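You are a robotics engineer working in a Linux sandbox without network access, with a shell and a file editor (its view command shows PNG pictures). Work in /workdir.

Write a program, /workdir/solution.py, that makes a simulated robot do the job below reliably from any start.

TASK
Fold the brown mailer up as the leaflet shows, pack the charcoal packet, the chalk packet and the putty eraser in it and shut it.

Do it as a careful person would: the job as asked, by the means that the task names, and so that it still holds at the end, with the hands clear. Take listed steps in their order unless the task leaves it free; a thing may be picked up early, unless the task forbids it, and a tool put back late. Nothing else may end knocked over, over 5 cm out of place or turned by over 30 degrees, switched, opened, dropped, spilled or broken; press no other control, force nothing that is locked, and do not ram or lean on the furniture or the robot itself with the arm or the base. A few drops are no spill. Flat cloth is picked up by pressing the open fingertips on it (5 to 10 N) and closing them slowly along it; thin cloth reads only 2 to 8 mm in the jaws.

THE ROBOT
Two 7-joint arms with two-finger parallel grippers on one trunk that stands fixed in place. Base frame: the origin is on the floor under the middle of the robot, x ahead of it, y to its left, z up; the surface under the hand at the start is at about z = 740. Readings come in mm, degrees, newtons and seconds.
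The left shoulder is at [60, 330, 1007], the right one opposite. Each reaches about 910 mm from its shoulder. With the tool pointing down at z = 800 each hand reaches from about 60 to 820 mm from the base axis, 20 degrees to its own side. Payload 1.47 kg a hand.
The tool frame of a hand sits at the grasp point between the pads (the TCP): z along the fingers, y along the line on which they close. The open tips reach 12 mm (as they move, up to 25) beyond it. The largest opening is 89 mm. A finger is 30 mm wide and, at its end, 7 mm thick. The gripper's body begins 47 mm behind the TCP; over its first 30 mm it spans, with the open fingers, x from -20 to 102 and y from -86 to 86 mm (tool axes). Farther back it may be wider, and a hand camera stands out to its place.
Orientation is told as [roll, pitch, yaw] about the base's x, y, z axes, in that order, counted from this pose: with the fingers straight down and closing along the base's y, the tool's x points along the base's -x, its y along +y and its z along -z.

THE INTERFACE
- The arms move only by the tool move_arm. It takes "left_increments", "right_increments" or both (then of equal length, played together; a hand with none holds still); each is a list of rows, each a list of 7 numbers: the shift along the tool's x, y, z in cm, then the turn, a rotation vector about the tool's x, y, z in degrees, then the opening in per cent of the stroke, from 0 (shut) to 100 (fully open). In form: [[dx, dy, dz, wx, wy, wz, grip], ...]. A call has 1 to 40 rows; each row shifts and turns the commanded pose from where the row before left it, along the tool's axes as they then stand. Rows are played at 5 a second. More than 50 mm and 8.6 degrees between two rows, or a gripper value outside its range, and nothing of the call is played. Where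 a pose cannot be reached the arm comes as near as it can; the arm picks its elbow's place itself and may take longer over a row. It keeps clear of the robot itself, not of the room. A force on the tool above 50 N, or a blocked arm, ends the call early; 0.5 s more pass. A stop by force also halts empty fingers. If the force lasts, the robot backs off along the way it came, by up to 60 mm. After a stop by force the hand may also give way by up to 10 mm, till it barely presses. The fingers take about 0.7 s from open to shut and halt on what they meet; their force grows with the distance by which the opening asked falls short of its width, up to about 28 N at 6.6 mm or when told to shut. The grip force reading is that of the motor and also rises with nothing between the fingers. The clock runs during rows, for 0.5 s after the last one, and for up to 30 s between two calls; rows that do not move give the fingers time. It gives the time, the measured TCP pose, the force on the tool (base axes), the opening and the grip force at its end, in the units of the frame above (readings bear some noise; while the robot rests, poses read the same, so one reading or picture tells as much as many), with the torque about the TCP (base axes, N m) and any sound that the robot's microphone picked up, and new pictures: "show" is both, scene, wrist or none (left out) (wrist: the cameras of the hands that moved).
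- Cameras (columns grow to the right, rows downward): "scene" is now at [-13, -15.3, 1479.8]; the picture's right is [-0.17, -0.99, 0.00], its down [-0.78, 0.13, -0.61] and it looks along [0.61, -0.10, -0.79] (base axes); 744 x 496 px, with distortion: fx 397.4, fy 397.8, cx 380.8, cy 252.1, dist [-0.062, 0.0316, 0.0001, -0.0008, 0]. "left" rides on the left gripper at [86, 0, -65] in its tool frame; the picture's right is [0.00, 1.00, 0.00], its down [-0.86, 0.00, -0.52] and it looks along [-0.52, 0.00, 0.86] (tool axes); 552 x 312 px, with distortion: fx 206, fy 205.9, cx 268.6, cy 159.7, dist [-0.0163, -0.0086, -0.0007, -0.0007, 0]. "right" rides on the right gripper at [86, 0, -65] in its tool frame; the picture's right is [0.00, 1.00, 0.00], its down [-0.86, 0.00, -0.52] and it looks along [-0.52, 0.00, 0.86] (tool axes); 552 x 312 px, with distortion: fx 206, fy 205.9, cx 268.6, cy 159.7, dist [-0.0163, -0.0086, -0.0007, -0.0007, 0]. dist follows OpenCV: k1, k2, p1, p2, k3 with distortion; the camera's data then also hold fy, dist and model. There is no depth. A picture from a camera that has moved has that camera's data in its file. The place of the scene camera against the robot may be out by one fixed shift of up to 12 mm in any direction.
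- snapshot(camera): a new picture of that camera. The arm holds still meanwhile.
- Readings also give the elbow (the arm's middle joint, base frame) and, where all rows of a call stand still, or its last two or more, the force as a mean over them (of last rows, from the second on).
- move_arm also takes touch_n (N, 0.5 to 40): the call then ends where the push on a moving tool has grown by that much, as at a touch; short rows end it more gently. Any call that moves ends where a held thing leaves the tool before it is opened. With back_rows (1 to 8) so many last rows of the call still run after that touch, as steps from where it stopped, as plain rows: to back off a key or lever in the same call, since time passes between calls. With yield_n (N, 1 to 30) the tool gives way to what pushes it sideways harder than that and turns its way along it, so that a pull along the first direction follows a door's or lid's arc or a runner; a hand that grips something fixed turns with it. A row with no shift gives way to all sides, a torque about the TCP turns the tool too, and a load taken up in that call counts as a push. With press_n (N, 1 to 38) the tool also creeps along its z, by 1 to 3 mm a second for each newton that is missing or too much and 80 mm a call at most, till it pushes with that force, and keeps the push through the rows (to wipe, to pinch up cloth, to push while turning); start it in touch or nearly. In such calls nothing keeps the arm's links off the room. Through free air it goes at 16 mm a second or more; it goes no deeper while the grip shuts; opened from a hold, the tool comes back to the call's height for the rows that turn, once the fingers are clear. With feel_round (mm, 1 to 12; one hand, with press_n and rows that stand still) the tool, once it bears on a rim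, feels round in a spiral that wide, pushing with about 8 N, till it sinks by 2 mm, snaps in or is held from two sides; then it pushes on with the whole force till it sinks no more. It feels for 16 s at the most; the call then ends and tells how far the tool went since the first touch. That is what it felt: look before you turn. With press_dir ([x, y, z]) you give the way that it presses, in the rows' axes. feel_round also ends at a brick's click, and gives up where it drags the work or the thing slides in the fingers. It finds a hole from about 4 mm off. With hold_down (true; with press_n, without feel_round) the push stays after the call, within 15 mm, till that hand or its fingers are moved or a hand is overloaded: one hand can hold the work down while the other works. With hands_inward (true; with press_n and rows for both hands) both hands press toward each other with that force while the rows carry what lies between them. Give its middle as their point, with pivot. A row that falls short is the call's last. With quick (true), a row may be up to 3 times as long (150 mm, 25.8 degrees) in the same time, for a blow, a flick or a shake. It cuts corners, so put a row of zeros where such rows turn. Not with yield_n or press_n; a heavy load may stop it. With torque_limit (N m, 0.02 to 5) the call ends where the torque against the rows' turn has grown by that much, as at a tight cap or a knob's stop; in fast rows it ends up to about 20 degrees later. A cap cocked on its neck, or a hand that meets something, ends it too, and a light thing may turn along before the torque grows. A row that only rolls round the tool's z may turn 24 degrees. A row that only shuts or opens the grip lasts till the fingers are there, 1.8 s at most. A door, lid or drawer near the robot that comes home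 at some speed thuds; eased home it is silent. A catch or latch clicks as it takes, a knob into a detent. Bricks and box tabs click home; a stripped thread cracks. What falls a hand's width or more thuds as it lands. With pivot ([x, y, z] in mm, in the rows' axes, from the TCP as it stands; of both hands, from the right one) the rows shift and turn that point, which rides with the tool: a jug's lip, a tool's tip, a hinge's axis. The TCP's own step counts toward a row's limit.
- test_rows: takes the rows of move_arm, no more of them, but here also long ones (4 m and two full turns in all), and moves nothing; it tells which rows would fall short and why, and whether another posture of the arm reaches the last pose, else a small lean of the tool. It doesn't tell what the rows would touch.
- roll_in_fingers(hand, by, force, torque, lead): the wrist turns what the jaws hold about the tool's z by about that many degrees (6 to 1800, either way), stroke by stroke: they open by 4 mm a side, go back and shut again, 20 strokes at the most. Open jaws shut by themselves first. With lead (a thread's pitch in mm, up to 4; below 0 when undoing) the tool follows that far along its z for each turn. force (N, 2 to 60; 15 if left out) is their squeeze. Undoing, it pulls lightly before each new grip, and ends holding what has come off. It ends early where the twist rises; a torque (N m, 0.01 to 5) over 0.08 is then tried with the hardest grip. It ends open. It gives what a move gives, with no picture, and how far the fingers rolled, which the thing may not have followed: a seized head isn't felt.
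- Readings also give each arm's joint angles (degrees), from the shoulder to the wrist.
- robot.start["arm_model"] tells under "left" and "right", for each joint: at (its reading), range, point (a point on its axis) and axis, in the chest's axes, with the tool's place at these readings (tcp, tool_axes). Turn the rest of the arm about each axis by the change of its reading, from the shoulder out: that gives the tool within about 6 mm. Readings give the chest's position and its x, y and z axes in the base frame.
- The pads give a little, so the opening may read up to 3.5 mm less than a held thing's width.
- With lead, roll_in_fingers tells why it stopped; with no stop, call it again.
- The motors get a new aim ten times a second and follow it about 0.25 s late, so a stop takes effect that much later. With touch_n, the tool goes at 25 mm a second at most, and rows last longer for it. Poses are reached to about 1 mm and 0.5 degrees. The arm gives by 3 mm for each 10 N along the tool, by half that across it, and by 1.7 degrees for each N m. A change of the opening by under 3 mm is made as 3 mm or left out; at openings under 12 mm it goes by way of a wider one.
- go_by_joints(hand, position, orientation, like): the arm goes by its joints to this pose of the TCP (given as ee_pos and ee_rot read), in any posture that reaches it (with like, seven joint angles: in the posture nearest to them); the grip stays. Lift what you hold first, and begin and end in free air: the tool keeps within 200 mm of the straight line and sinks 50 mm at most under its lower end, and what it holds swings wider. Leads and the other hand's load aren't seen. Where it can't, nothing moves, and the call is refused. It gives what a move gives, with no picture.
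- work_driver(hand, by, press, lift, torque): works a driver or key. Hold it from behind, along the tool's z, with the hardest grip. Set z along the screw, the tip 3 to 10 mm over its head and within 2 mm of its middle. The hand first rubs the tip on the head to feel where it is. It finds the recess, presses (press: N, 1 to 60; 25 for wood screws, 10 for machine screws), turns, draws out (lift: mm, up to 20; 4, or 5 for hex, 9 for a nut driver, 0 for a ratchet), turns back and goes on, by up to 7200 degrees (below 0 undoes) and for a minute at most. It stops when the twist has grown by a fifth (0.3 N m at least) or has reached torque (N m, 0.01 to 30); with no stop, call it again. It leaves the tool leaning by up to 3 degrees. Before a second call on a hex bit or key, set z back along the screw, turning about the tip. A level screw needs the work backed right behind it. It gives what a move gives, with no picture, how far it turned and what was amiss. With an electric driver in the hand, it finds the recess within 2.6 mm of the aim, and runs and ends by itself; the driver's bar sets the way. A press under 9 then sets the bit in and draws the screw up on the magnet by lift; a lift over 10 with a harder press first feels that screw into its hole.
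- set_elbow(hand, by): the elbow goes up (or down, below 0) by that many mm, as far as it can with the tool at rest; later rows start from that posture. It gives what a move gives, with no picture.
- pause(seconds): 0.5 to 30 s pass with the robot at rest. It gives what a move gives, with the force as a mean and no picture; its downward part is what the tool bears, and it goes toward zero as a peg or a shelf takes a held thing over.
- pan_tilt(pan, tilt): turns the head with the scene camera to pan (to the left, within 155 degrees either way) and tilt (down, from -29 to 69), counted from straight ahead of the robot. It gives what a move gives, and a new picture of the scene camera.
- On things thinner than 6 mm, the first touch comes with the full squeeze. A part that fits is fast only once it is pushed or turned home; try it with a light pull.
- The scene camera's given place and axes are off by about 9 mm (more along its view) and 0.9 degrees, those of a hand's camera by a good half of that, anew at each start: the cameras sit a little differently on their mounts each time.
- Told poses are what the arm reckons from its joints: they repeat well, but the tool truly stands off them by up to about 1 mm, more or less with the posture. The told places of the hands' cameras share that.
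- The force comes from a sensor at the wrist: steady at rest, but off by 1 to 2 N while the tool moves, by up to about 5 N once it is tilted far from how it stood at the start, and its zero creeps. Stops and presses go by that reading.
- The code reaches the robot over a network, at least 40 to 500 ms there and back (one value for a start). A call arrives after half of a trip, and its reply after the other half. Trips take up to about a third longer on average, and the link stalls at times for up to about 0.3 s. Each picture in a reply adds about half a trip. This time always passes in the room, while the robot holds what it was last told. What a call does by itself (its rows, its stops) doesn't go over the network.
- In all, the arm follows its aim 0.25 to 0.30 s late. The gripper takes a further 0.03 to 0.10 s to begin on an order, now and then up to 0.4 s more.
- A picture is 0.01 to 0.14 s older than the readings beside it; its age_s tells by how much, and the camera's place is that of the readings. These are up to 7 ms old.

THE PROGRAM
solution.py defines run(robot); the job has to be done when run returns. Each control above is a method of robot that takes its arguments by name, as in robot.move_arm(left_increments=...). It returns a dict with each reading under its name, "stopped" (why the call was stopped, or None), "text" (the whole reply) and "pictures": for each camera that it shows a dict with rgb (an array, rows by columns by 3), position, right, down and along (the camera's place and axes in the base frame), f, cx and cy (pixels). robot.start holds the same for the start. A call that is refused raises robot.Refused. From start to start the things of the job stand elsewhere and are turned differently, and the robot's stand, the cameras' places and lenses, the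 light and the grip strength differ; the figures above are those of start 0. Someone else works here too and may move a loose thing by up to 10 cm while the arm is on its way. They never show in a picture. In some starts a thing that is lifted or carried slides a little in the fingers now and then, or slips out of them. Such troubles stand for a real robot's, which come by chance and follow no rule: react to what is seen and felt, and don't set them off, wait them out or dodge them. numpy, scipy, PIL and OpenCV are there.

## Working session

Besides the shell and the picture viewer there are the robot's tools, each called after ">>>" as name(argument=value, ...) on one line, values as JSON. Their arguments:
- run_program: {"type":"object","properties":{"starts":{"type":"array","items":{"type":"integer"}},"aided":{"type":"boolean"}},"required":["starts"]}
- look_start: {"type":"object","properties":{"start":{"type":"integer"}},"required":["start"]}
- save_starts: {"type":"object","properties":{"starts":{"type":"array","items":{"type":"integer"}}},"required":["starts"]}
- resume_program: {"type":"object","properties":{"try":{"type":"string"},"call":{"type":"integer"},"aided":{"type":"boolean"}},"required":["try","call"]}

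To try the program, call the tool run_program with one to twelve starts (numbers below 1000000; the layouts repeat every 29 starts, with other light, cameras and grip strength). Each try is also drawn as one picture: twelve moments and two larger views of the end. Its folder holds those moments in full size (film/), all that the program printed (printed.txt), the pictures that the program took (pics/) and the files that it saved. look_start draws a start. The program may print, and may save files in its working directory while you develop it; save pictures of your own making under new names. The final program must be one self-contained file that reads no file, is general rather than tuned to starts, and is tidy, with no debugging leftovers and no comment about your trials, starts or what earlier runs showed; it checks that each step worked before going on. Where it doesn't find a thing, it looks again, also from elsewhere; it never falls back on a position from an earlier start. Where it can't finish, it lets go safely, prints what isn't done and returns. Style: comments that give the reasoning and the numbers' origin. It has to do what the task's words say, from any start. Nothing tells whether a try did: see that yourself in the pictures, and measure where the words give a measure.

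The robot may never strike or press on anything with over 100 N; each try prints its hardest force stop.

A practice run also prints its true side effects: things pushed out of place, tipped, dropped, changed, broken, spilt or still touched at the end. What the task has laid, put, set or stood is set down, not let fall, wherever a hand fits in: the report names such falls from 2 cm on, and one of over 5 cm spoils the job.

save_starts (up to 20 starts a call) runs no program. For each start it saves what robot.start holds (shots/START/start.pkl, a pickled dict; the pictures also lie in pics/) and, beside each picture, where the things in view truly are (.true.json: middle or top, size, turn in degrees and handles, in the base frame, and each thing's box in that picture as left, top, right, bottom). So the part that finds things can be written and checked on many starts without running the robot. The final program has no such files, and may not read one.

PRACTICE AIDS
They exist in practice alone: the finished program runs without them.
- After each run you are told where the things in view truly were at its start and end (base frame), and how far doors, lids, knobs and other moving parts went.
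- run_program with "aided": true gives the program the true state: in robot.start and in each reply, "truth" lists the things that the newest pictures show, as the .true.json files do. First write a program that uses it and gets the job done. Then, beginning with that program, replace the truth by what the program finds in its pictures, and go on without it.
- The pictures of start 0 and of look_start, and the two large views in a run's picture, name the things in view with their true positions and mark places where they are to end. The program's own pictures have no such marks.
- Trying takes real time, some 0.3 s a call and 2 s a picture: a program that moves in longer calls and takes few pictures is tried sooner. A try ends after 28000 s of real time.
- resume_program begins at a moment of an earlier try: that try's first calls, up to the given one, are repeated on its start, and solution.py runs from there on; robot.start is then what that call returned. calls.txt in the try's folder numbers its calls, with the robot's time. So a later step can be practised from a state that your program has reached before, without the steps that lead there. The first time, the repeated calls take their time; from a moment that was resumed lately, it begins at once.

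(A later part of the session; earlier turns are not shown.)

```bash
cd /workdir && cat src/5_fold.py
```

```text
# ---------------------------------------------------------- folding the box up
#
# A crease springs back to about 0.6 of the angle it was bent to, and a little
# less far if it is held there. So each is bent well past square, and held.

WALLS = {'front': 2, 'back': 2}  # how unsure the two long walls are once they stand


def holding(hand, spot, axes, opening=0.):
    """The poses over, near and on a spot (u, v) at which the hand holds the card down."""
    corner = abs(axes[2, 0]) * 12 + abs(axes[2, 1]) * (opening / 2 + 5)  # how far it hangs below the tip
    return [hand.pose((*spot, CARD + corner + height), axes, opening) for height in (110, 25, 1)]


def hold(hand, poses, newtons):
    hand.go(*poses)
    hand.press(newtons)


def raise_front_edge(cell, worker, holder, back_hold):
    """Nothing gets under card that lies flat. So one pad is pushed against the front
    wall's edge and lifts it by friction, until the crease keeps a gap of 14 mm or more."""
    def pad(v, w):
        return worker.pose((30, v, w), rx(4) @ down(0), WIDE, (0, WIDE / 2, 0))

    # Bent by 11 mm, finger and arm push with about 10 N.
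    for push in (11, 13, 9, 15, 11):
        worker.go(pad(-135, 120), pad(-135, 50))
        holder.go(back_hold()[0])
        look(cell, {'front': 8})
        if cell.mailer.angles['front'] > 11:
            break
        worker.go(pad(-133, 6), pad(-132, 3), step=10)
        worker.go(pad(-132, -4), step=1.5, touch_n=2)
        floor = min(worker.tip()[2] - 3.6, 2)  # the tips' middle is 3.1 mm above the pad's corner
        hold(holder, back_hold()[1:], 32)
        radius = 72.8 - push
        arc = [pad(-HALF_DEPTH - (radius - 0.08 * a) * np.cos(np.radians(a)),
                   floor + (radius - 0.08 * a) * np.sin(np.radians(a)) + 0.08 * a) for a in range(0, 51, 5)]
        worker.go(pad(-130, floor), *arc, step=4)
        worker.sync()
        worker.go(worker.shifted((0, -45, 0)))
        worker.sync()
        cell.mailer.angles['front'] = 15
        look(cell, {'front': 15})
        if cell.mailer.angles['front'] > 11:
            return
        holder.release()
    else:
        raise Trouble('the front wall does not come off the table')
    hold(holder, back_hold()[1:], 32)


def fold_front_wall(cell):
    worker, holder = cell.hands[RIGHT], cell.hands[LEFT]

    def back_hold():
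        return holding(holder, (-26, 80), lean(15, 40, 180))

    def base_hold():
        return holding(holder, (-10, 34), lean(20, 45, 180))

    def finger(tip, tilt=30):
        return worker.pose(tip, rx(tilt) @ down(0), 0, (0, -6, 0))

    def under():
        return [finger((30, -135, 30)), finger((30, -130, 8)), finger((30, -108, 8))]

    def rocked(angle):
        hinge = np.array([0, HALF_DEPTH, CARD / 2])
        return finger(hinge + rx(-angle) @ (on({'front': 35}, 'front', 30, -106.5) - hinge), 30 - angle / 3)

    def folded(angle):
        return finger(on({'front': angle}, 'front', 30, -106.5), np.interp(angle, (20, 130), (30, 8)))

    holder.prepare(*back_hold(), *base_hold())
    worker.prepare(finger((30, -90, 120), 4), finger((30, -90, 5), 4), *under(), rocked(45), folded(30), folded(132))
    raise_front_edge(cell, worker, holder, back_hold)
    worker.go(worker.pose((30, -90, 110), rx(15) @ down(0), WIDE), finger((30, -135, 110)), step=15)
    # With the back wall held, lifting the front wall rocks the base up. That bends the
    # back crease, so that the tuck later stands off the table and a finger gets under it.
    for most in (45, 60, 75):
        worker.go(*under(), step=15)
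        worker.go(*map(rocked, range(0, most + 1, 5)), *map(rocked, range(most - 5, 4, -5)),
                  finger((30, -140, 30)), step=10)
        holder.release()
        holder.go(base_hold()[0])
        hold(holder, base_hold()[1:], 25)
        cell.mailer.angles.update(front=22, back=17)
        look(cell, {'front': 10, 'back': 10})
        if cell.mailer.angles['back'] > 11:
            break
        holder.release()
        hold(holder, back_hold(), 32)
    else:
        raise Trouble('the back crease does not take a bend')
    # Past 132 degrees the ears would jam on the side flaps.
    worker.go(*under()[1:], *map(folded, range(32, 137, 8)), step=8)
    cell.wait(25)
    worker.go(*map(folded, range(128, 50, -12)), step=12)
    worker.go(worker.shifted((0, -15, 60)), worker.shifted((100, 0, 140)))
    cell.mailer.angles['front'] = 78
    look(cell, {'front': 8, 'back': 8})
    holder.release()
    holder.withdraw((80, 0, 100))
    worker.withdraw()
    if cell.mailer.angles['front'] < 62:
        raise Trouble('the front wall does not stay up')


def fold_back_wall(cell):
    """A finger goes under the tuck from the left and swings it over, with the lid and the back wall."""
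    worker, holder = cell.hands[LEFT], cell.hands[RIGHT]
    axes = lean(0, 55, 180)

    def flap_hold():
        return holding(holder, (190, 0), lean(0, 20, 0), WIDE)

    def under():
        return [worker.pose(tip, axes) for tip in ((150, 255, 130), (110, 255, 16), (62, 255, 16))]

    def folded(angle):
        return worker.pose(on({'back': angle}, 'tuck', 55, 248, -8), axes)

    holder.prepare(*flap_hold())
    worker.prepare(*under(), *map(folded, (50, 90, 140)))
    hold(holder, flap_hold(), 20)
    look(cell, WALLS)
    worker.go(*under(), step=20)
    worker.go(*map(folded, range(15, 141, 5)), step=20)
    cell.wait(25)
    worker.go(*map(folded, range(130, 55, -10)), step=25)
    worker.withdraw((120, 0, 0))
    cell.mailer.angles['back'] = 78
    look(cell, {'front': 8, 'back': 8})
    holder.release()
    holder.withdraw((0, 0, 60))
    if cell.mailer.angles['back'] < 62:
        raise Trouble('the back wall does not stay up')


def make_room(cell):
    """With the lid off the table, the mailer can go where both arms reach best."""
    outline = outline_of(cell.mailer)
    target = cell.room.best_place((445, 120), outline, [*outline, *((u, 210) for u in range(-200, 201, 40))])
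    slide(cell, target, 200, WALLS)


def fold_ears(cell, side):
    """The shut fingers come from outside the wall and sweep each ear round to 140 degrees.
    Their places are u and the distance in from the wall. The back ear goes first,
    since its stroke would push a folded front ear out again."""
    hand = cell.hands[side]
    for wall, height, axes, way_in, sweep, way_out in (
            ('back', 27, rx(20) @ ry(45) @ down(-60), [(200, 0, 120), (185, -32, 20), (128, -30, 0)],
             [(126, -10), (122, 12), (108, 30), (85, 36), (68, 32)],
             [(85, 36, 0), (110, 32, 0), (165, 32, 20), (200, 32, 100)]),
            ('front', 45, ry(10) @ down(0), [(150, -30, 100), (130, -25, 0)],
             [(128, -8), (126, 15), (115, 30), (95, 36), (72, 29)],
             [(90, 34, 0), (115, 34, 0), (150, 34, 30), (170, 34, 100)])):

        def at(u, inward, lift=0):
            v = (HALF_DEPTH + height) * (1 if wall == 'back' else -1)
            return hand.pose(on(cell.mailer.angles, wall, u, v, CARD / 2 + inward) + UP * lift, axes)

        hand.prepare(*(at(*place) for place in way_in + sweep))
        hand.go(at(*way_in[0]))
        look(cell, WALLS)
        hand.go(*(at(*place) for place in way_in))
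        hand.go(*(at(*place) for place in sweep), step=10)
        cell.wait(8)
        hand.go(*(at(*place) for place in way_out), step=12)
        hand.withdraw()
        cell.mailer.angles[wall + ' ear', side] = 82


def pinch_ears(cell, hand):
    """Take both folded ears of one side between the pads and push them down. That
    draws the long walls upright, by one degree for each mm, and holds the box.

    The walls have to end just short of square, or the inner side wall lands on
    them. The back wall shows its angle well; the front wall is 4 degrees ahead of it."""
    def at(u, w, opening):
        return hand.pose((u, 3, w), rx(14) @ down(-90), opening)  # leaning clear of the wing

    hand.prepare(at(110, 150, 36), at(95, 26, 36), at(90, 5, 0))
    hand.go(at(110, 150, 36))
    look(cell, WALLS)
    hand.go(at(96, 100, 36), at(96, 26, 36), step=15)
    hand.go(at(90, 26, 12), at(90, 26, 0), at(90, 26, 0), step=3)
    angles = cell.mailer.angles
    for _ in range(5):
        drop = min(84.5 - angles['back'], 10)
        if drop < 1.5:
            return
        goal = hand.tip()[2] - drop
        for _ in range(5):  # the arm gives under the load
            if hand.tip()[2] > goal + 0.5 and hand.force()[2] < 30:
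                hand.go(hand.shifted((0, 0, goal - hand.tip()[2])), step=3)
        # The pads keep the angle by friction; left under load, the ears would creep on.
        hand.go(hand.shifted((0, 0, 0.3 * max(hand.force()[2] - 3, 0))), step=3)
        angles.update(back=angles['back'] + drop, front=angles['back'] + drop + 4)
        look(cell, {'front': 2, 'back': 6})
        angles = cell.mailer.angles
    raise Trouble('the ears do not draw the long walls upright')


def fold_side_wall(cell, side):
    """Stand the outer wall up and roll the inner one over the ears, until its tab clicks
    into the base. The other hand has hold of the box."""
    hand, holder = cell.hands[side], cell.hands[-side]

    def flap(outer, top, inner, along):
        return on({('outer', 1): outer, ('top', 1): top, ('inner', 1): inner}, ('inner', 1), 173 + along, 2)

    def finger(tip):
        return hand.pose(tip, rx(15) @ ry(45) @ down(-90), 0, (0, 6, 0))

    def rolled(angle, along, tilt, outside):
        """One pad on the inner wall, which has turned by this angle; the other at u = outside."""
        top = min(angle - 10, 90)  # the narrow top has to fold first, or the tab lands beside its slot
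        tip = flap(90, top, angle - top, along)
        opening = max(0, (outside - tip[0]) / np.cos(np.radians(tilt)))
        return hand.pose(tip, rx(15) @ ry(tilt) @ down(-90), opening, (0, opening / 2, 0))

    def astride(w, opening, shift=0.):
        """The outer pad on the outer wall, whose face is at u = 94.7; the folded wall is 9.2 thick."""
        return hand.pose((94.7 + shift - max(opening, 9.2) / 2, 2, w), rx(15) @ down(-90), opening)

    def raising():
        return [finger(flap(outer, 4, 4, along)) for outer, along in ((40, 52), (60, 50), (80, 33), (90, 25))]

    def rolling():
        return [rolled(*place) for place in (
            (6, 25, 45, 126), (30, 25, 45, 113), (50, 25, 45, 103), (65, 26, 42, 97), (80, 28, 38, 96),
            (100, 33, 28, 96), (120, 40, 18, 96), (135, 46, 10, 96), (150, 50, 3, 96), (160, 54, 0, 96))]

    hand.prepare(finger((280, 0, 100)), finger((222, 0, 48)), *raising(), *rolling()[::3], astride(12, 10))
    # The holder lifts the whole box, so that a finger can get under the flap.
    holder.go(holder.shifted((0, 0, 70)), step=10)
    hand.go(finger((280, 0, 100)), finger((275, 0, 48)), finger((222, 0, 48)), step=15)
    holder.go(holder.shifted((0, 0, -70)), step=8)
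    cell.mailer.angles.update({('outer', side): 17, ('top', side): 9, ('inner', side): 8})
    look(cell, {**WALLS, ('outer', side): 5, ('inner', side): 5})
    hand.go(*raising(), step=10)
    hand.go(*rolling(), step=4)
    # Squeezed, the tab scrapes along the base up to its slot; eased, it drops in.
    # The palm then presses the top of the wall flat, and the tab catches.
    for shift in (0, 1, -1, 2):
        clicks = cell.clicks
        hand.go(*(astride(23, opening, shift) for opening in (20, 12, 0, 0)), step=2)
        hand.go(*[astride(23, 9.5, shift)] * 4, astride(10, 9.5, shift), astride(10, 9.5, shift), step=2)
        hand.go(astride(23, 9.5, shift), astride(23, 24, shift), step=3)
        if cell.clicks > clicks:
            break
    else:
        raise Trouble(f'the {hand.name} side wall does not lock')
    cell.mailer.angles.update({('outer', side): 90, ('top', side): 85, ('inner', side): 95,
                               ('front ear', side): 90, ('back ear', side): 90, 'front': 90, 'back': 89})


def fold_left_ears(cell):
    holder = cell.hands[RIGHT]

    def base_hold():
        return holding(holder, (30, 0), lean(0, 35, 180))

    holder.prepare(*base_hold())
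    holder.go(holder.shifted((60, 0, 20), base_hold()[0]))
    look(cell, WALLS)
    hold(holder, base_hold(), 30)
    fold_ears(cell, LEFT)
    cell.mailer.angles.update(front=70, back=70)  # pushing the ears has splayed the walls
    holder.release()
    holder.withdraw((40, 0, 60), (120, 0, 150))


def fold_right_end(cell):
    pinch_ears(cell, cell.hands[LEFT])
    fold_ears(cell, RIGHT)
    fold_side_wall(cell, RIGHT)


def fold_left_end(cell):
    """The right hand takes the box over, by the wall that it has just finished."""
    right, left = cell.hands[RIGHT], cell.hands[LEFT]
    right.go(right.pose((90, 2, 23), rx(15) @ down(-90), 24), step=3)
    right.grip(0)
    left.grip(24)
    left.withdraw((0, 0, 90), (80, 0, 120))
    cell.mailer.angles.update({('front ear', LEFT): 82, ('back ear', LEFT): 82})
    fold_side_wall(cell, LEFT)
    left.withdraw((0, 0, 90), (120, 0, 140))
    # Without its flaps the box fits nearer the middle, where the right arm reaches over it.
    mailer = cell.mailer
    outline = rectangle(-95, 140, -60, 60) + [(140, 0)]
    target = cell.room.best_place((455, 110), outline, [*outline, *((u, 210) for u in range(-200, 201, 40))])
    grasp = right.mirror * mailer.from_base(right.aim.position), rz(-mailer.yaw) @ right.aim.axes
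    cell.mailer = Mailer((*target[:2], mailer.origin[2]), target[2], mailer.angles)
    down_there = Pose(cell.mailer.to_base(grasp[0]), rz(target[2]) @ grasp[1], 0)
    right.go(right.shifted((0, 0, 30)), right.shifted((0, 0, 30), down_there), down_there, step=10)
    right.grip(24)
    right.withdraw((0, 0, 90), (120, 0, 140))
```

```bash
cd /workdir && cat dev/hook.py b.sh dev/load.py; sed -n 120,206p dev/steps.py; cat dev/lib0.py
```

```text
# ======================================================= DEV ONLY (not in the final file)
import pickle,time,traceback
np.set_printoptions(precision=1,suppress=True,linewidth=220)
PIV={'back wall':(0,51.5),'front wall':(0,-51.5),'left outer wall':(-93.2,0),'right outer wall':(93.2,0)}
KEY={'back wall':'back','front wall':'front','lid':'lid','tuck flap':'tuck'}
for _n,_s in(('right',1),('left',-1)):
    for _a,_b in(('outer wall','outer'),('wall top','top'),('inner wall','inner'),('back ear','back ear'),('front ear','front ear'),('lid wing','wing')): KEY[f'{_n} {_a}']=(_b,_s)
def short(k): return k[0].upper() if isinstance(k,str) else 'RL'[k[1]<0]+''.join(w[0] for w in k[0].split())
DEV=dict(n=0,T={},quiet=False,t0=time.time())
def truth_mailer():
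    T=DEV['T']
    if 'brown mailer' not in T: return None
    m=T['brown mailer']; ang={KEY[k]:T[k]['now'] for k in KEY if k in T}
    P=[(p,T[k]['pivot'][:2]) for k,p in PIV.items() if k in T]+[((0,0),m['centre'][:2])]
    A,B=np.array([p[0] for p in P],float),np.array([p[1] for p in P],float); a=A-A.mean(0); b=B-B.mean(0)
    yaw=np.degrees(np.arctan2((a[:,0]*b[:,1]-a[:,1]*b[:,0]).sum(),(a*b).sum())) if len(A)>2 else m['yaw']
    return Mailer([*(B.mean(0)-rz(yaw)[:2,:2]@A.mean(0)),740.],yaw,ang)
def angs(A): return ' '.join(f'{short(k)}{v:.0f}' for k,v in A.items() if abs(v)>=1.5)
def log(cell,tag,*hands):
    t=truth_mailer()
    print(f"[{DEV['n']}] {tag}",*[f'{h.name[0]}{h.tip()}F{h.force()}' for h in hands],(angs(t.angles)+f" d{cell.mailer.from_base(t.origin)[:2]} {wrap(t.yaw-cell.mailer.yaw):.1f}") if t and cell.mailer else '')
class Spy:
    def __init__(s,r): s.r=r; s.start=r.start; s.Refused=r.Refused
    def __getattr__(s,k):
        def f(**a):
            DEV['n']+=1
            try: rep=getattr(s.r,k)(**a)
            except s.r.Refused as e: print('   refused',k,str(e)[:150]); raise
            if 'truth' in rep and rep.get('pictures') and 'scene' in rep['pictures']: DEV['T']={t['name'].replace('brown mailer ',''):t for t in rep['truth']}
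            for l in rep['text'].split('\n'):
                if not l.startswith(('time:','left_','right_','chest','head pan','left joints allow','right joints allow','stops so far','taken')) and 'as was asked' not in l and not (k=='test_rows' and OKTEXT in l): print(f"   >{DEV['n']}",k[:4],l[:230])
            return rep
        return f
OKTEXT='every row is in reach'
_look=look
def look(cell,*a,**k):
    try: fit=_look(cell,*a,**k)
    except Trouble: log(cell,'LOOK FAILED'); raise
    t=truth_mailer(); bad=' '.join(f'{short(n)}~{cell.mailer.angles[n]:.0f}' for n in fit.sigma if n not in('x','y','yaw') and t and abs(cell.mailer.angles[n]-t.angles.get(n,0))>3)
    if not DEV['quiet']: log(cell,f'look n{fit.count} s{fit.spread:.2f} {bad} |')
    return fit
def save(cell,tag):
    pickle.dump(dict(n=DEV['n'],errors=cell.errors,mailer=(cell.mailer.origin,cell.mailer.yaw,cell.mailer.angles),room=cell.room and {k:(vars(v) if k=='chart' else v) for k,v in vars(cell.room).items()},aims={s:tuple(h.aim) for s,h in cell.hands.items()}),open(f'state_{tag}.pkl','wb'))
    print(f"== {tag} done at call {DEV['n']} t={cell.reply['time']:.0f}s real={time.time()-DEV['t0']:.0f}s")
def load(robot,path):
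    if 'arm_model' not in robot.start: robot.start['arm_model']=pickle.load(open('/workdir/shots/27/start.pkl','rb'))['arm_model']
    cell=Cell(Spy(robot)); d=pickle.load(open(f'/workdir/runs/{path}.pkl','rb')); DEV['n']=d['n']
    cell.errors=d['errors']; cell.mailer=Mailer(*d['mailer']); cell.room=Room.__new__(Room); vars(cell.room).update(d['room']); c=Chart.__new__(Chart); vars(c).update(d['room']['chart']); cell.room.chart=c
    for s,h in cell.hands.items(): h.aim=Pose(*d['aims'][s])
    return cell
def traced(name,*sides):
    f=globals()[name]
    def g(cell,*a,**k):
        r=f(cell,*a,**k); cell.view('scene'); DEV['n']+=0; log(cell,name,*cell.hands.values()); return r
    globals()[name]=g
def steps(cell,*names):
    try:
        for n in names: globals()[n](cell); save(cell,n)
    except Trouble as e:
        cell.view('scene'); log(cell,f'TROUBLE {e} @ '+' < '.join(f'{f.name}:{f.lineno}' for f in traceback.extract_tb(e.__traceback__)[:0:-1]),*cell.hands.values())
_wait=Cell.wait
def wait(cell,s):
    _wait(cell,s)
    if not DEV['quiet']: cell.view('scene'); log(cell,'held',*cell.hands.values())
Cell.wait=wait
#!/bin/bash
# ./b.sh <<E def run... E  : dev build;  ./b.sh final : final build
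cd /workdir
if [ "$1" = final ]; then cat src/*.py > solution.py; else cat src/*.py dev/hook.py - > solution.py; fi
python3 -m py_compile solution.py && rm -rf __pycache__
import glob,pickle,json,numpy as np
np.set_printoptions(precision=1,suppress=True,linewidth=200)
for f in sorted(glob.glob('/workdir/src/*.py')): exec(compile(open(f).read(),f,'exec'))
def shot(s):
    T={}
    for c in ['scene','left','right']:
        for t in json.load(open(f'/workdir/shots/{s}/pics/000_{c}.true.json'))['things']: T[t['name']]=t
    return pickle.load(open(f'/workdir/shots/{s}/start.pkl','rb')),T
def pic(path):
    d=json.load(open(path.replace('.png','.json'))); d={k:(np.array(v) if isinstance(v,list) else v) for k,v in d.items()}; d['rgb']=cv2.imread(path)[...,::-1]; return d
    h=HAND[s]; g=HAND[-s]; P=lambda t,a:b.P(mp(t,s),mir(Rx(15)@Ry(a)@down(-90),s),0,(0,s*6,0))
    place(b,h,P([280,0,100],45),[P([222,0,48],45),P([150,0,110],35),P([90,0,100],45),P([50,0,90],30),P([87,0,15],0)])
    p,Q=b.meas(g)
    b.go(**{g:(p+[0,0,70],Q,0),h:P([275,0,48],45)},step=10); look(b,'up',g)
    b.go(**{h:P([222,0,48],45)},step=15)
    b.go(**{g:(p-[0,0,1],Q,0)},step=8); look(b,'down',g,h)
    pt=lambda o,t,i,r:on(dict(RO=o,RT=t,RI=i),'RI',173+r,0,0)
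    b.go(**{h:[P(pt(o,4,4,np.interp(o,[20,60,90],[55,50,25])),45) for o in (40,60,80,90)]},step=10); look(b,f'90',h)
    P=lambda *x:TP(b,s,*x)
    b.go(**{h:[P(6,25,45,126)]},step=3)
    b.go(**{h:[P(*x) for x in ((30,25,45,113),(50,25,45,103),(65,26,42,97),(80,28,38,96),(100,33,28,96))]},step=4); look(b,'100',h)
    b.go(**{h:[P(*x) for x in ((120,40,18,96),(135,46,10,96),(150,50,3,96),(160,54,0,96))]},step=4); look(b,'160',h)
    R=mir(Rx(15)@down(-90),s); P=lambda w,o,uo=94.7:b.P([s*(uo-max(o,9.2)/2),2,w],R,o)
    for o in (20,12,0,9.5,30):
        b.go(**{h:P(23,o)},step=2); look(b,f'{b.last[h+"_grip_width"]} {b.last[h+"_grip_force"]}',h)
def pack(b):
    h='right'
    for name,across,lean_,cam,v,top in (('chalk packet',1,12,-90,3,3),('putty eraser',0,12,-90,-13,19),('charcoal packet',1,0,180,-13,35)):
        T=b.goods[name]; W=T['size'][across]; c=b.M.T@(np.array(T['centre'])-b.c); yaw=T['yaw']-np.degrees(np.arctan2(b.M[1,0],b.M[0,0]))
        Rp=Rx(lean_)@down(cam); t=(yaw+90*across)-(cam+90); t=(t+90)%180-90
        if name=='chalk packet' and t>0: t-=180
        R=Rz(t)@Rp
        lift=12*np.sin(np.radians(lean_)); g=c+[0,0,-3+lift]; put=np.array([0,v,top+5+lift])
        print(name,t)
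        place(b,h,b.P(g+[0,0,120],R,W+20),[b.P(g,R,W),b.P(put+[0,-30,130],Rp,W),b.P(put,Rp,W)])
        b.go(right=[b.P(g+[0,0,20],R,W+20)],step=30); b.go(right=b.P(g,R,W+20),step=6)
        b.go(right=[b.P(g,R,W-3)]*3); look(b,f'grip {b.last["right_grip_width"]} {b.last["right_grip_force"]}',h)
        b.go(right=[b.P(g+[0,0,130],R,W-3)],step=25); look(b,'up',h)
        b.go(right=[b.P([0,-45,150],Rp,W-3),b.P([0,min(v,-20) if cam==180 else v,90],Rp,W-3),b.P(put+[0,0,25 if cam==-90 else 8],Rp,W-3)],step=15)
        b.go(right=b.P(put-[0,0,4],Rp,W-3),step=2,touch_n=3); look(b,'set',h)
        p,Q=b.meas(h); b.go(right=[(p,Q,W+6)]*3)
        b.go(right=[b.P([0,v,90],Rp,W+6),b.P([0,-45,150],Rp,W+6)],step=12); look(b,'out',h)
        for k,x in b.T().items():
            if k in b.goods: print('  ',k,b.M.T@(np.array(x['centre'])-b.c),x['yaw'],x['tilt'])
BOX=dict(F=90,B=90,LO=90,RO=90,LT=82,RT=82,LI=98,RI=98,LFe=90,RFe=90,LBe=90,RBe=90)
def front_pinch(b,s,u=40,ln=35,w=50,cam=180):
    h=HAND[s]; R=mir(Ry(ln)@down(cam),s); z=R[:,2]; t=np.array([s*u,-51.5,w]); P=lambda d,o:b.P(t-z*d+[0,-max(0,d-50)*.4,0],R,o)
    place(b,h,P(130,16),[P(0,0)])
    b.go(**{h:[P(50,16),P(0,16)]},step=15); b.go(**{h:[P(0,0)]*3}); look(b,f'front pinch {b.last[h+"_grip_width"]}',h)
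    return lambda:b.go(**{h:[P(0,16),P(0,16),P(50,16),P(130,16)]},step=15)
def tuck(b,s,end=132,wait=20):
    h=HAND[s]
    def P(th,o,out=0,lid=2):
        R=mir(Rx(th+lid)@Ry(-12)@np.array([[0,0,-1],[0,1,0],[1,0,0.]])@Rz(180),s)
        return b.P(mp(on({**BOX,'Tuck':th,'Lid':lid},'Tuck',56,224+42),s)-out*R[:,2],R,o)
    place(b,h,P(0,24,80,0),[P(t,0) for t in(0,45,90,130)])
    b.go(**{h:[P(0,24,0,0)]},step=15); b.go(**{h:[P(0,0,0,0)]*3}); look(b,f'tuck pinch {b.last[h+"_grip_width"]}',h)
    for a0,a1 in((0,60),(60,100),(100,end)):
        b.go(**{h:[P(t,0) for t in np.linspace(a0,a1,9)[1:]]},step=8); look(b,f'{a1}',h,HAND[-s])
    b.last=b.r.pause(seconds=wait); b.n+=1
    b.go(**{h:[P(t,0) for t in np.linspace(end,80,9)[1:]]},step=8)
    b.go(**{h:[P(80,24)]*3+[P(80,24,70)]},step=15); look(b,'rest',h)
def WP(b,s,a,r=40,n=0,lid=0):
    az=np.interp(a,[0,160],[12,-45]); R=mir(lean(az,50,az+180),s)
    return b.P(mp(on({**BOX,'RW':a,'Lid':lid},'RW',82+r,160,-n-1),s),R,0,(np.interp(a,[20,70],[0,11]),-s*np.interp(a,[90,150],[5,2]),0))
def wing(b,s,end=160,wait=10):
    h=HAND[s]; P=lambda a,**k:WP(b,s,a,lid=np.interp(a,[0,20,90,160],[0,6,0,-7]),**k)
    p=P(0,r=110,n=25); place(b,h,(p[0]+[0,0,40],*p[1:]),[P(a) for a in(0,80,160)])
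    b.go(**{h:[P(0,r=40,n=20)]},step=20)
    for a0,a1 in((0,50),(50,110),(110,end)):
        b.go(**{h:[P(a) for a in np.linspace(a0,a1,7)]},step=8); look(b,f'{a1}',h,HAND[-s])
    b.last=b.r.pause(seconds=wait); b.n+=1
    b.go(**{h:[P(a) for a in np.linspace(end,80,7)]+[P(80,n=70)]},step=12); look(b,'rest',h)
def wall_pinch(b,s,v=-16,ln=25,w=52):
    h=HAND[s]; R=mir(Rx(ln)@down(-90),s); z=R[:,2]; t=np.array([s*90,v,w]); P=lambda d,o:b.P(t-z*d,R,o)
    place(b,h,P(140,24),[P(0,0)])
    b.go(**{h:[P(50,24),P(0,24)]},step=15); b.go(**{h:[P(0,0)]*3}); look(b,f'wall pinch {b.last[h+"_grip_width"]}',h)
    return lambda:b.go(**{h:[P(0,22),P(0,22),P(50,22),b.P(t-z*100+[s*40,-30,0],R,22),b.P(t-z*100+[s*150,-30,0],R,22)]},step=15)
def LP(b,s,L,th,lam,r,cam=0,u=0):
    "front pad corner on the tuck's outer face r from its hinge, rear pad corner on the lid's outer face"
    A={**BOX,'Lid':L,'Tuck':th}; f=on(A,'Tuck',u,224+r,0); Q,t=frames(A)['Lid']; n=Q[:,2]
    y=Rx(lam)@[0,1,0]; o=((t-f)@n)/(y@n)
    return b.P(f+y*o/2,mir(Rx(lam)@down(cam),s),o)
def shut(b,s):
    h=HAND[s]; P=lambda *x:LP(b,s,*x)
    p=P(0,78,0,46); top=(p[0]+[0,0,60],p[1],70)
    place(b,h,(p[0]+b.M@[s*120,0,110],p[1],70),[top,P(52,116,25,42)])
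    b.go(**{h:[(p[0]+[0,0,110],p[1],70),top,(p[0]+[0,0,12]+b.M@[0,6,0],p[1],62),P(0,90,0,46)]},step=15); look(b,'on',h)
    for x in((0,116,0,48),(15,116,10,46),(30,116,18,44),(42,116,22,42),(52,116,25,40),(60,114,28,34)):
        b.go(**{h:[P(*x)]},step=4); look(b,f'{x}',h)
def shut2(b,s,cam=0):
    h=HAND[s]
    P=lambda L,o,lam,r=75,n=0:b.P(on({**BOX,'Lid':L},'Lid',0,124.5+r,-n),mir(Rx(lam)@down(cam),s),o,b_off(s,o,cam))
    for x in((64,75,26),(72,85,20),(80,88,15),(88,88,12)):
        b.go(**{h:[P(*x)]},step=3); look(b,f'{x}',h)
    b.go(**{h:[P(88,88,12,n=60)]},step=8); look(b,'released',h)
def b_off(s,o,cam): return (0,np.sign(mir(down(cam),s)[1,1])*o/2,0)
import numpy as np, cv2, json, pickle, re
from scipy.spatial.transform import Rotation as Rot
np.set_printoptions(precision=1,suppress=True,linewidth=200)
R0=np.diag([-1.,1.,-1.])
def rot_of(rpy): return Rot.from_euler('xyz',rpy,degrees=True).as_matrix()@R0
def rpy_of(R): return Rot.from_matrix(R@R0).as_euler('xyz',degrees=True)
def Rax(ax,deg):
    ax=np.asarray(ax,float); return Rot.from_rotvec(ax/np.linalg.norm(ax)*np.radians(deg)).as_matrix()
def Rx(d): return Rax([1,0,0],d)
def Ry(d): return Rax([0,1,0],d)
def Rz(d): return Rax([0,0,1],d)
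def tipz(w): return -29.9+np.sqrt(55**2-(w/2-9)**2)
def down(camdir):
    """tool pointing down, camera side (tool x) toward this azimuth (deg, in the mailer frame)"""
    return Rz(camdir+180)@R0
PIV={'back wall':(0,51.5),'front wall':(0,-51.5),'left outer wall':(-93.2,0),'right outer wall':(93.2,0),'lid':(0,124.5),'tuck flap':(0,224),
 'left back ear':(-89.9,88.8),'right back ear':(89.9,88.8),'left front ear':(-89.9,-88.7),'right front ear':(89.9,-88.7),'left wall top':(-166.3,0),'right wall top':(166.3,0),
 'left inner wall':(-173,0),'right inner wall':(173,0),'left lid wing':(-82,172.8),'right lid wing':(82,172.8)}
SHORT={'back wall':'B','front wall':'F','left outer wall':'LO','right outer wall':'RO','lid':'Lid','tuck flap':'Tuck','left back ear':'LBe','right back ear':'RBe','left front ear':'LFe','right front ear':'RFe','left wall top':'LT','right wall top':'RT','left inner wall':'LI','right inner wall':'RI','left lid wing':'LW','right lid wing':'RW'}
class Bot:
    def __init__(s,robot):
        s.r=robot; s.last=robot.start; s.n=0
        if 'arm_model' not in robot.start: robot.start['arm_model']=pickle.load(open('/workdir/shots/27/start.pkl','rb'))['arm_model']; print('no arm model')
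        s.w={h:robot.start[h+'_grip_width'] for h in('left','right')}
        s.cmd={h:s.meas(h) for h in s.w}
        s.M=np.eye(3); s.c=np.zeros(3)
    def T(s): return {t['name'].replace('brown mailer ',''):t for t in s.last['truth']}
    def true_frame(s,flat=True):
        T=s.T(); m=T['brown mailer']; A=[(0,0)];B=[m['centre'][:2]]
        for k,p in PIV.items():
            if k in T and (flat or k in('back wall','front wall','left outer wall','right outer wall')): A.append(p);B.append(T[k]['pivot'][:2])
        A=np.array(A,float);B=np.array(B,float);a=A-A.mean(0);b=B-B.mean(0)
        yaw=np.degrees(np.arctan2((a[:,0]*b[:,1]-a[:,1]*b[:,0]).sum(),(a*b).sum())) if len(A)>2 else m['yaw']
        s.M=Rz(yaw); s.c=np.r_[B.mean(0)-s.M[:2,:2]@A.mean(0),740.]
        if flat==True: print('frame',s.c,round(yaw,1))
    def meas(s,h): return np.array(s.last[h+'_ee_pos']),rot_of(s.last[h+'_ee_rot'])
    def P(s,tip,R,w=0,off=(0,0,0)):
        """pose with the point off (tool axes, from the middle of the finger tips) at tip; all in the mailer frame"""
        Q=s.M@R
        return (s.c+s.M@np.asarray(tip,float)-Q@(np.array(off)+[0,0,tipz(w)]),Q,w)
    def tip(s,h,off=(0,0,0)):
        p,R=s.meas(h); return s.M.T@(p+R@(np.array(off)+[0,0,tipz(s.last[h+'_grip_width'])])-s.c)
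    def F(s,h): return s.M.T@np.array(s.last[h+'_contact_force'])
    def counts(s,h,way,step,ang):
        p,R=s.cmd[h]; out=[]
        for q,Q,w in way:
            out.append(int(max(1,np.ceil(np.linalg.norm(q-p)/step-1e-6),np.ceil(np.degrees(Rot.from_matrix(R.T@Q).magnitude())/ang-1e-6)))); p,R=q,Q
        return out
    def rows(s,h,way,ns):
        p,R=s.cmd[h]; out=[]; w0=s.w[h]
        for (q,Q,w),n in zip(way,ns):
            rv=Rot.from_matrix(R.T@Q).as_rotvec(degrees=True); d=(q-p)/n
            for i in range(n):
                out.append([float(x) for x in [*(R.T@d/10),*(rv/n),np.clip((w0+(w-w0)*(i+1)/n)/.889,0,100)]]); R=R@Rot.from_rotvec(rv/n,degrees=True).as_matrix()
            p=q;w0=w
        return out
    def go(s,left=None,right=None,step=45,ang=8,**kw):
        ways={h:([w] if isinstance(w,tuple) else list(w)) for h,w in(('left',left),('right',right)) if w is not None}
        for attempt in range(6):
            ns=np.max([s.counts(h,w,step,ang) for h,w in ways.items()],0)
            rows={h:s.rows(h,w,ns) for h,w in ways.items()}
            for i in range(0,ns.sum(),40):
                s.last=s.r.move_arm(**{h+'_increments':r[i:i+40] for h,r in rows.items()},**kw); s.n+=1
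                if s.last['stopped'] or 'out of reach' in s.last['text']: break
            if 'left the tool' not in (s.last['stopped'] or ''): break
            row=i+int(re.search(r'stopped in row (\d+)',s.last['text'])[1]); k=int(np.searchsorted(np.cumsum(ns),row)); print('   resume',row,s.last['stopped'][:60])
            for h in ways: s.cmd[h]=s.meas(h); s.w[h]=rows[h][row-1][6]*.889; ways[h]=ways[h][k:]
        for h,w in ways.items():
            s.w[h]=w[-1][2]; p,R=s.meas(h)
            e=np.linalg.norm(p-w[-1][0]); ea=np.degrees(Rot.from_matrix(R.T@w[-1][1]).magnitude())
            if s.last['stopped'] or 'press_n' in kw or 'out of reach' in s.last['text']: s.cmd[h]=(p,R)
            else:
                s.cmd[h]=w[-1][:2]
                if e>12 or ea>3: print('OFF',h,round(e,1),round(ea,1))
        s.extra()
        if 'out of reach' in s.last['text']: raise RuntimeError('reach')
        return s.last
    def extra(s):
        for l in s.last['text'].split('\n'):
            if not l.startswith(('time:','left_','right_','chest','head pan','left joints allow','right joints allow','stops so far')): print('   >',l[:60] if 'as was asked' in l else l[:300])
    def log(s,tag,*hands):
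        T=s.T() if 'truth' in s.last else {}
        print(f'[{s.n}]',tag,*[f'{h[0]}:{s.tip(h)} F{s.F(h)}' for h in hands],' '.join(f"{SHORT[k]}={T[k]['now']:.{1 if k.endswith(('top','inner wall')) else 0}f}" for k in SHORT if k in T and abs(T[k]['now'])>=.5), s.M.T@(np.array(T['brown mailer']['centre'])-s.c) if 'brown mailer' in T else '')

    def still(s,h,n=3,**kw): return s.go(**{h:[(*s.cmd[h],s.w[h])]*n},**kw)
    def hold(s,h,n=15,d=(0,0,-1)):
        s.still(h,5,press_n=n,hold_down=True,press_dir=[float(x) for x in s.cmd[h][1].T@s.M@np.array(d,float)])
    def dir(s,h,d): return [float(x) for x in s.cmd[h][1].T@s.M@(np.array(d,float)/np.linalg.norm(d))]
```

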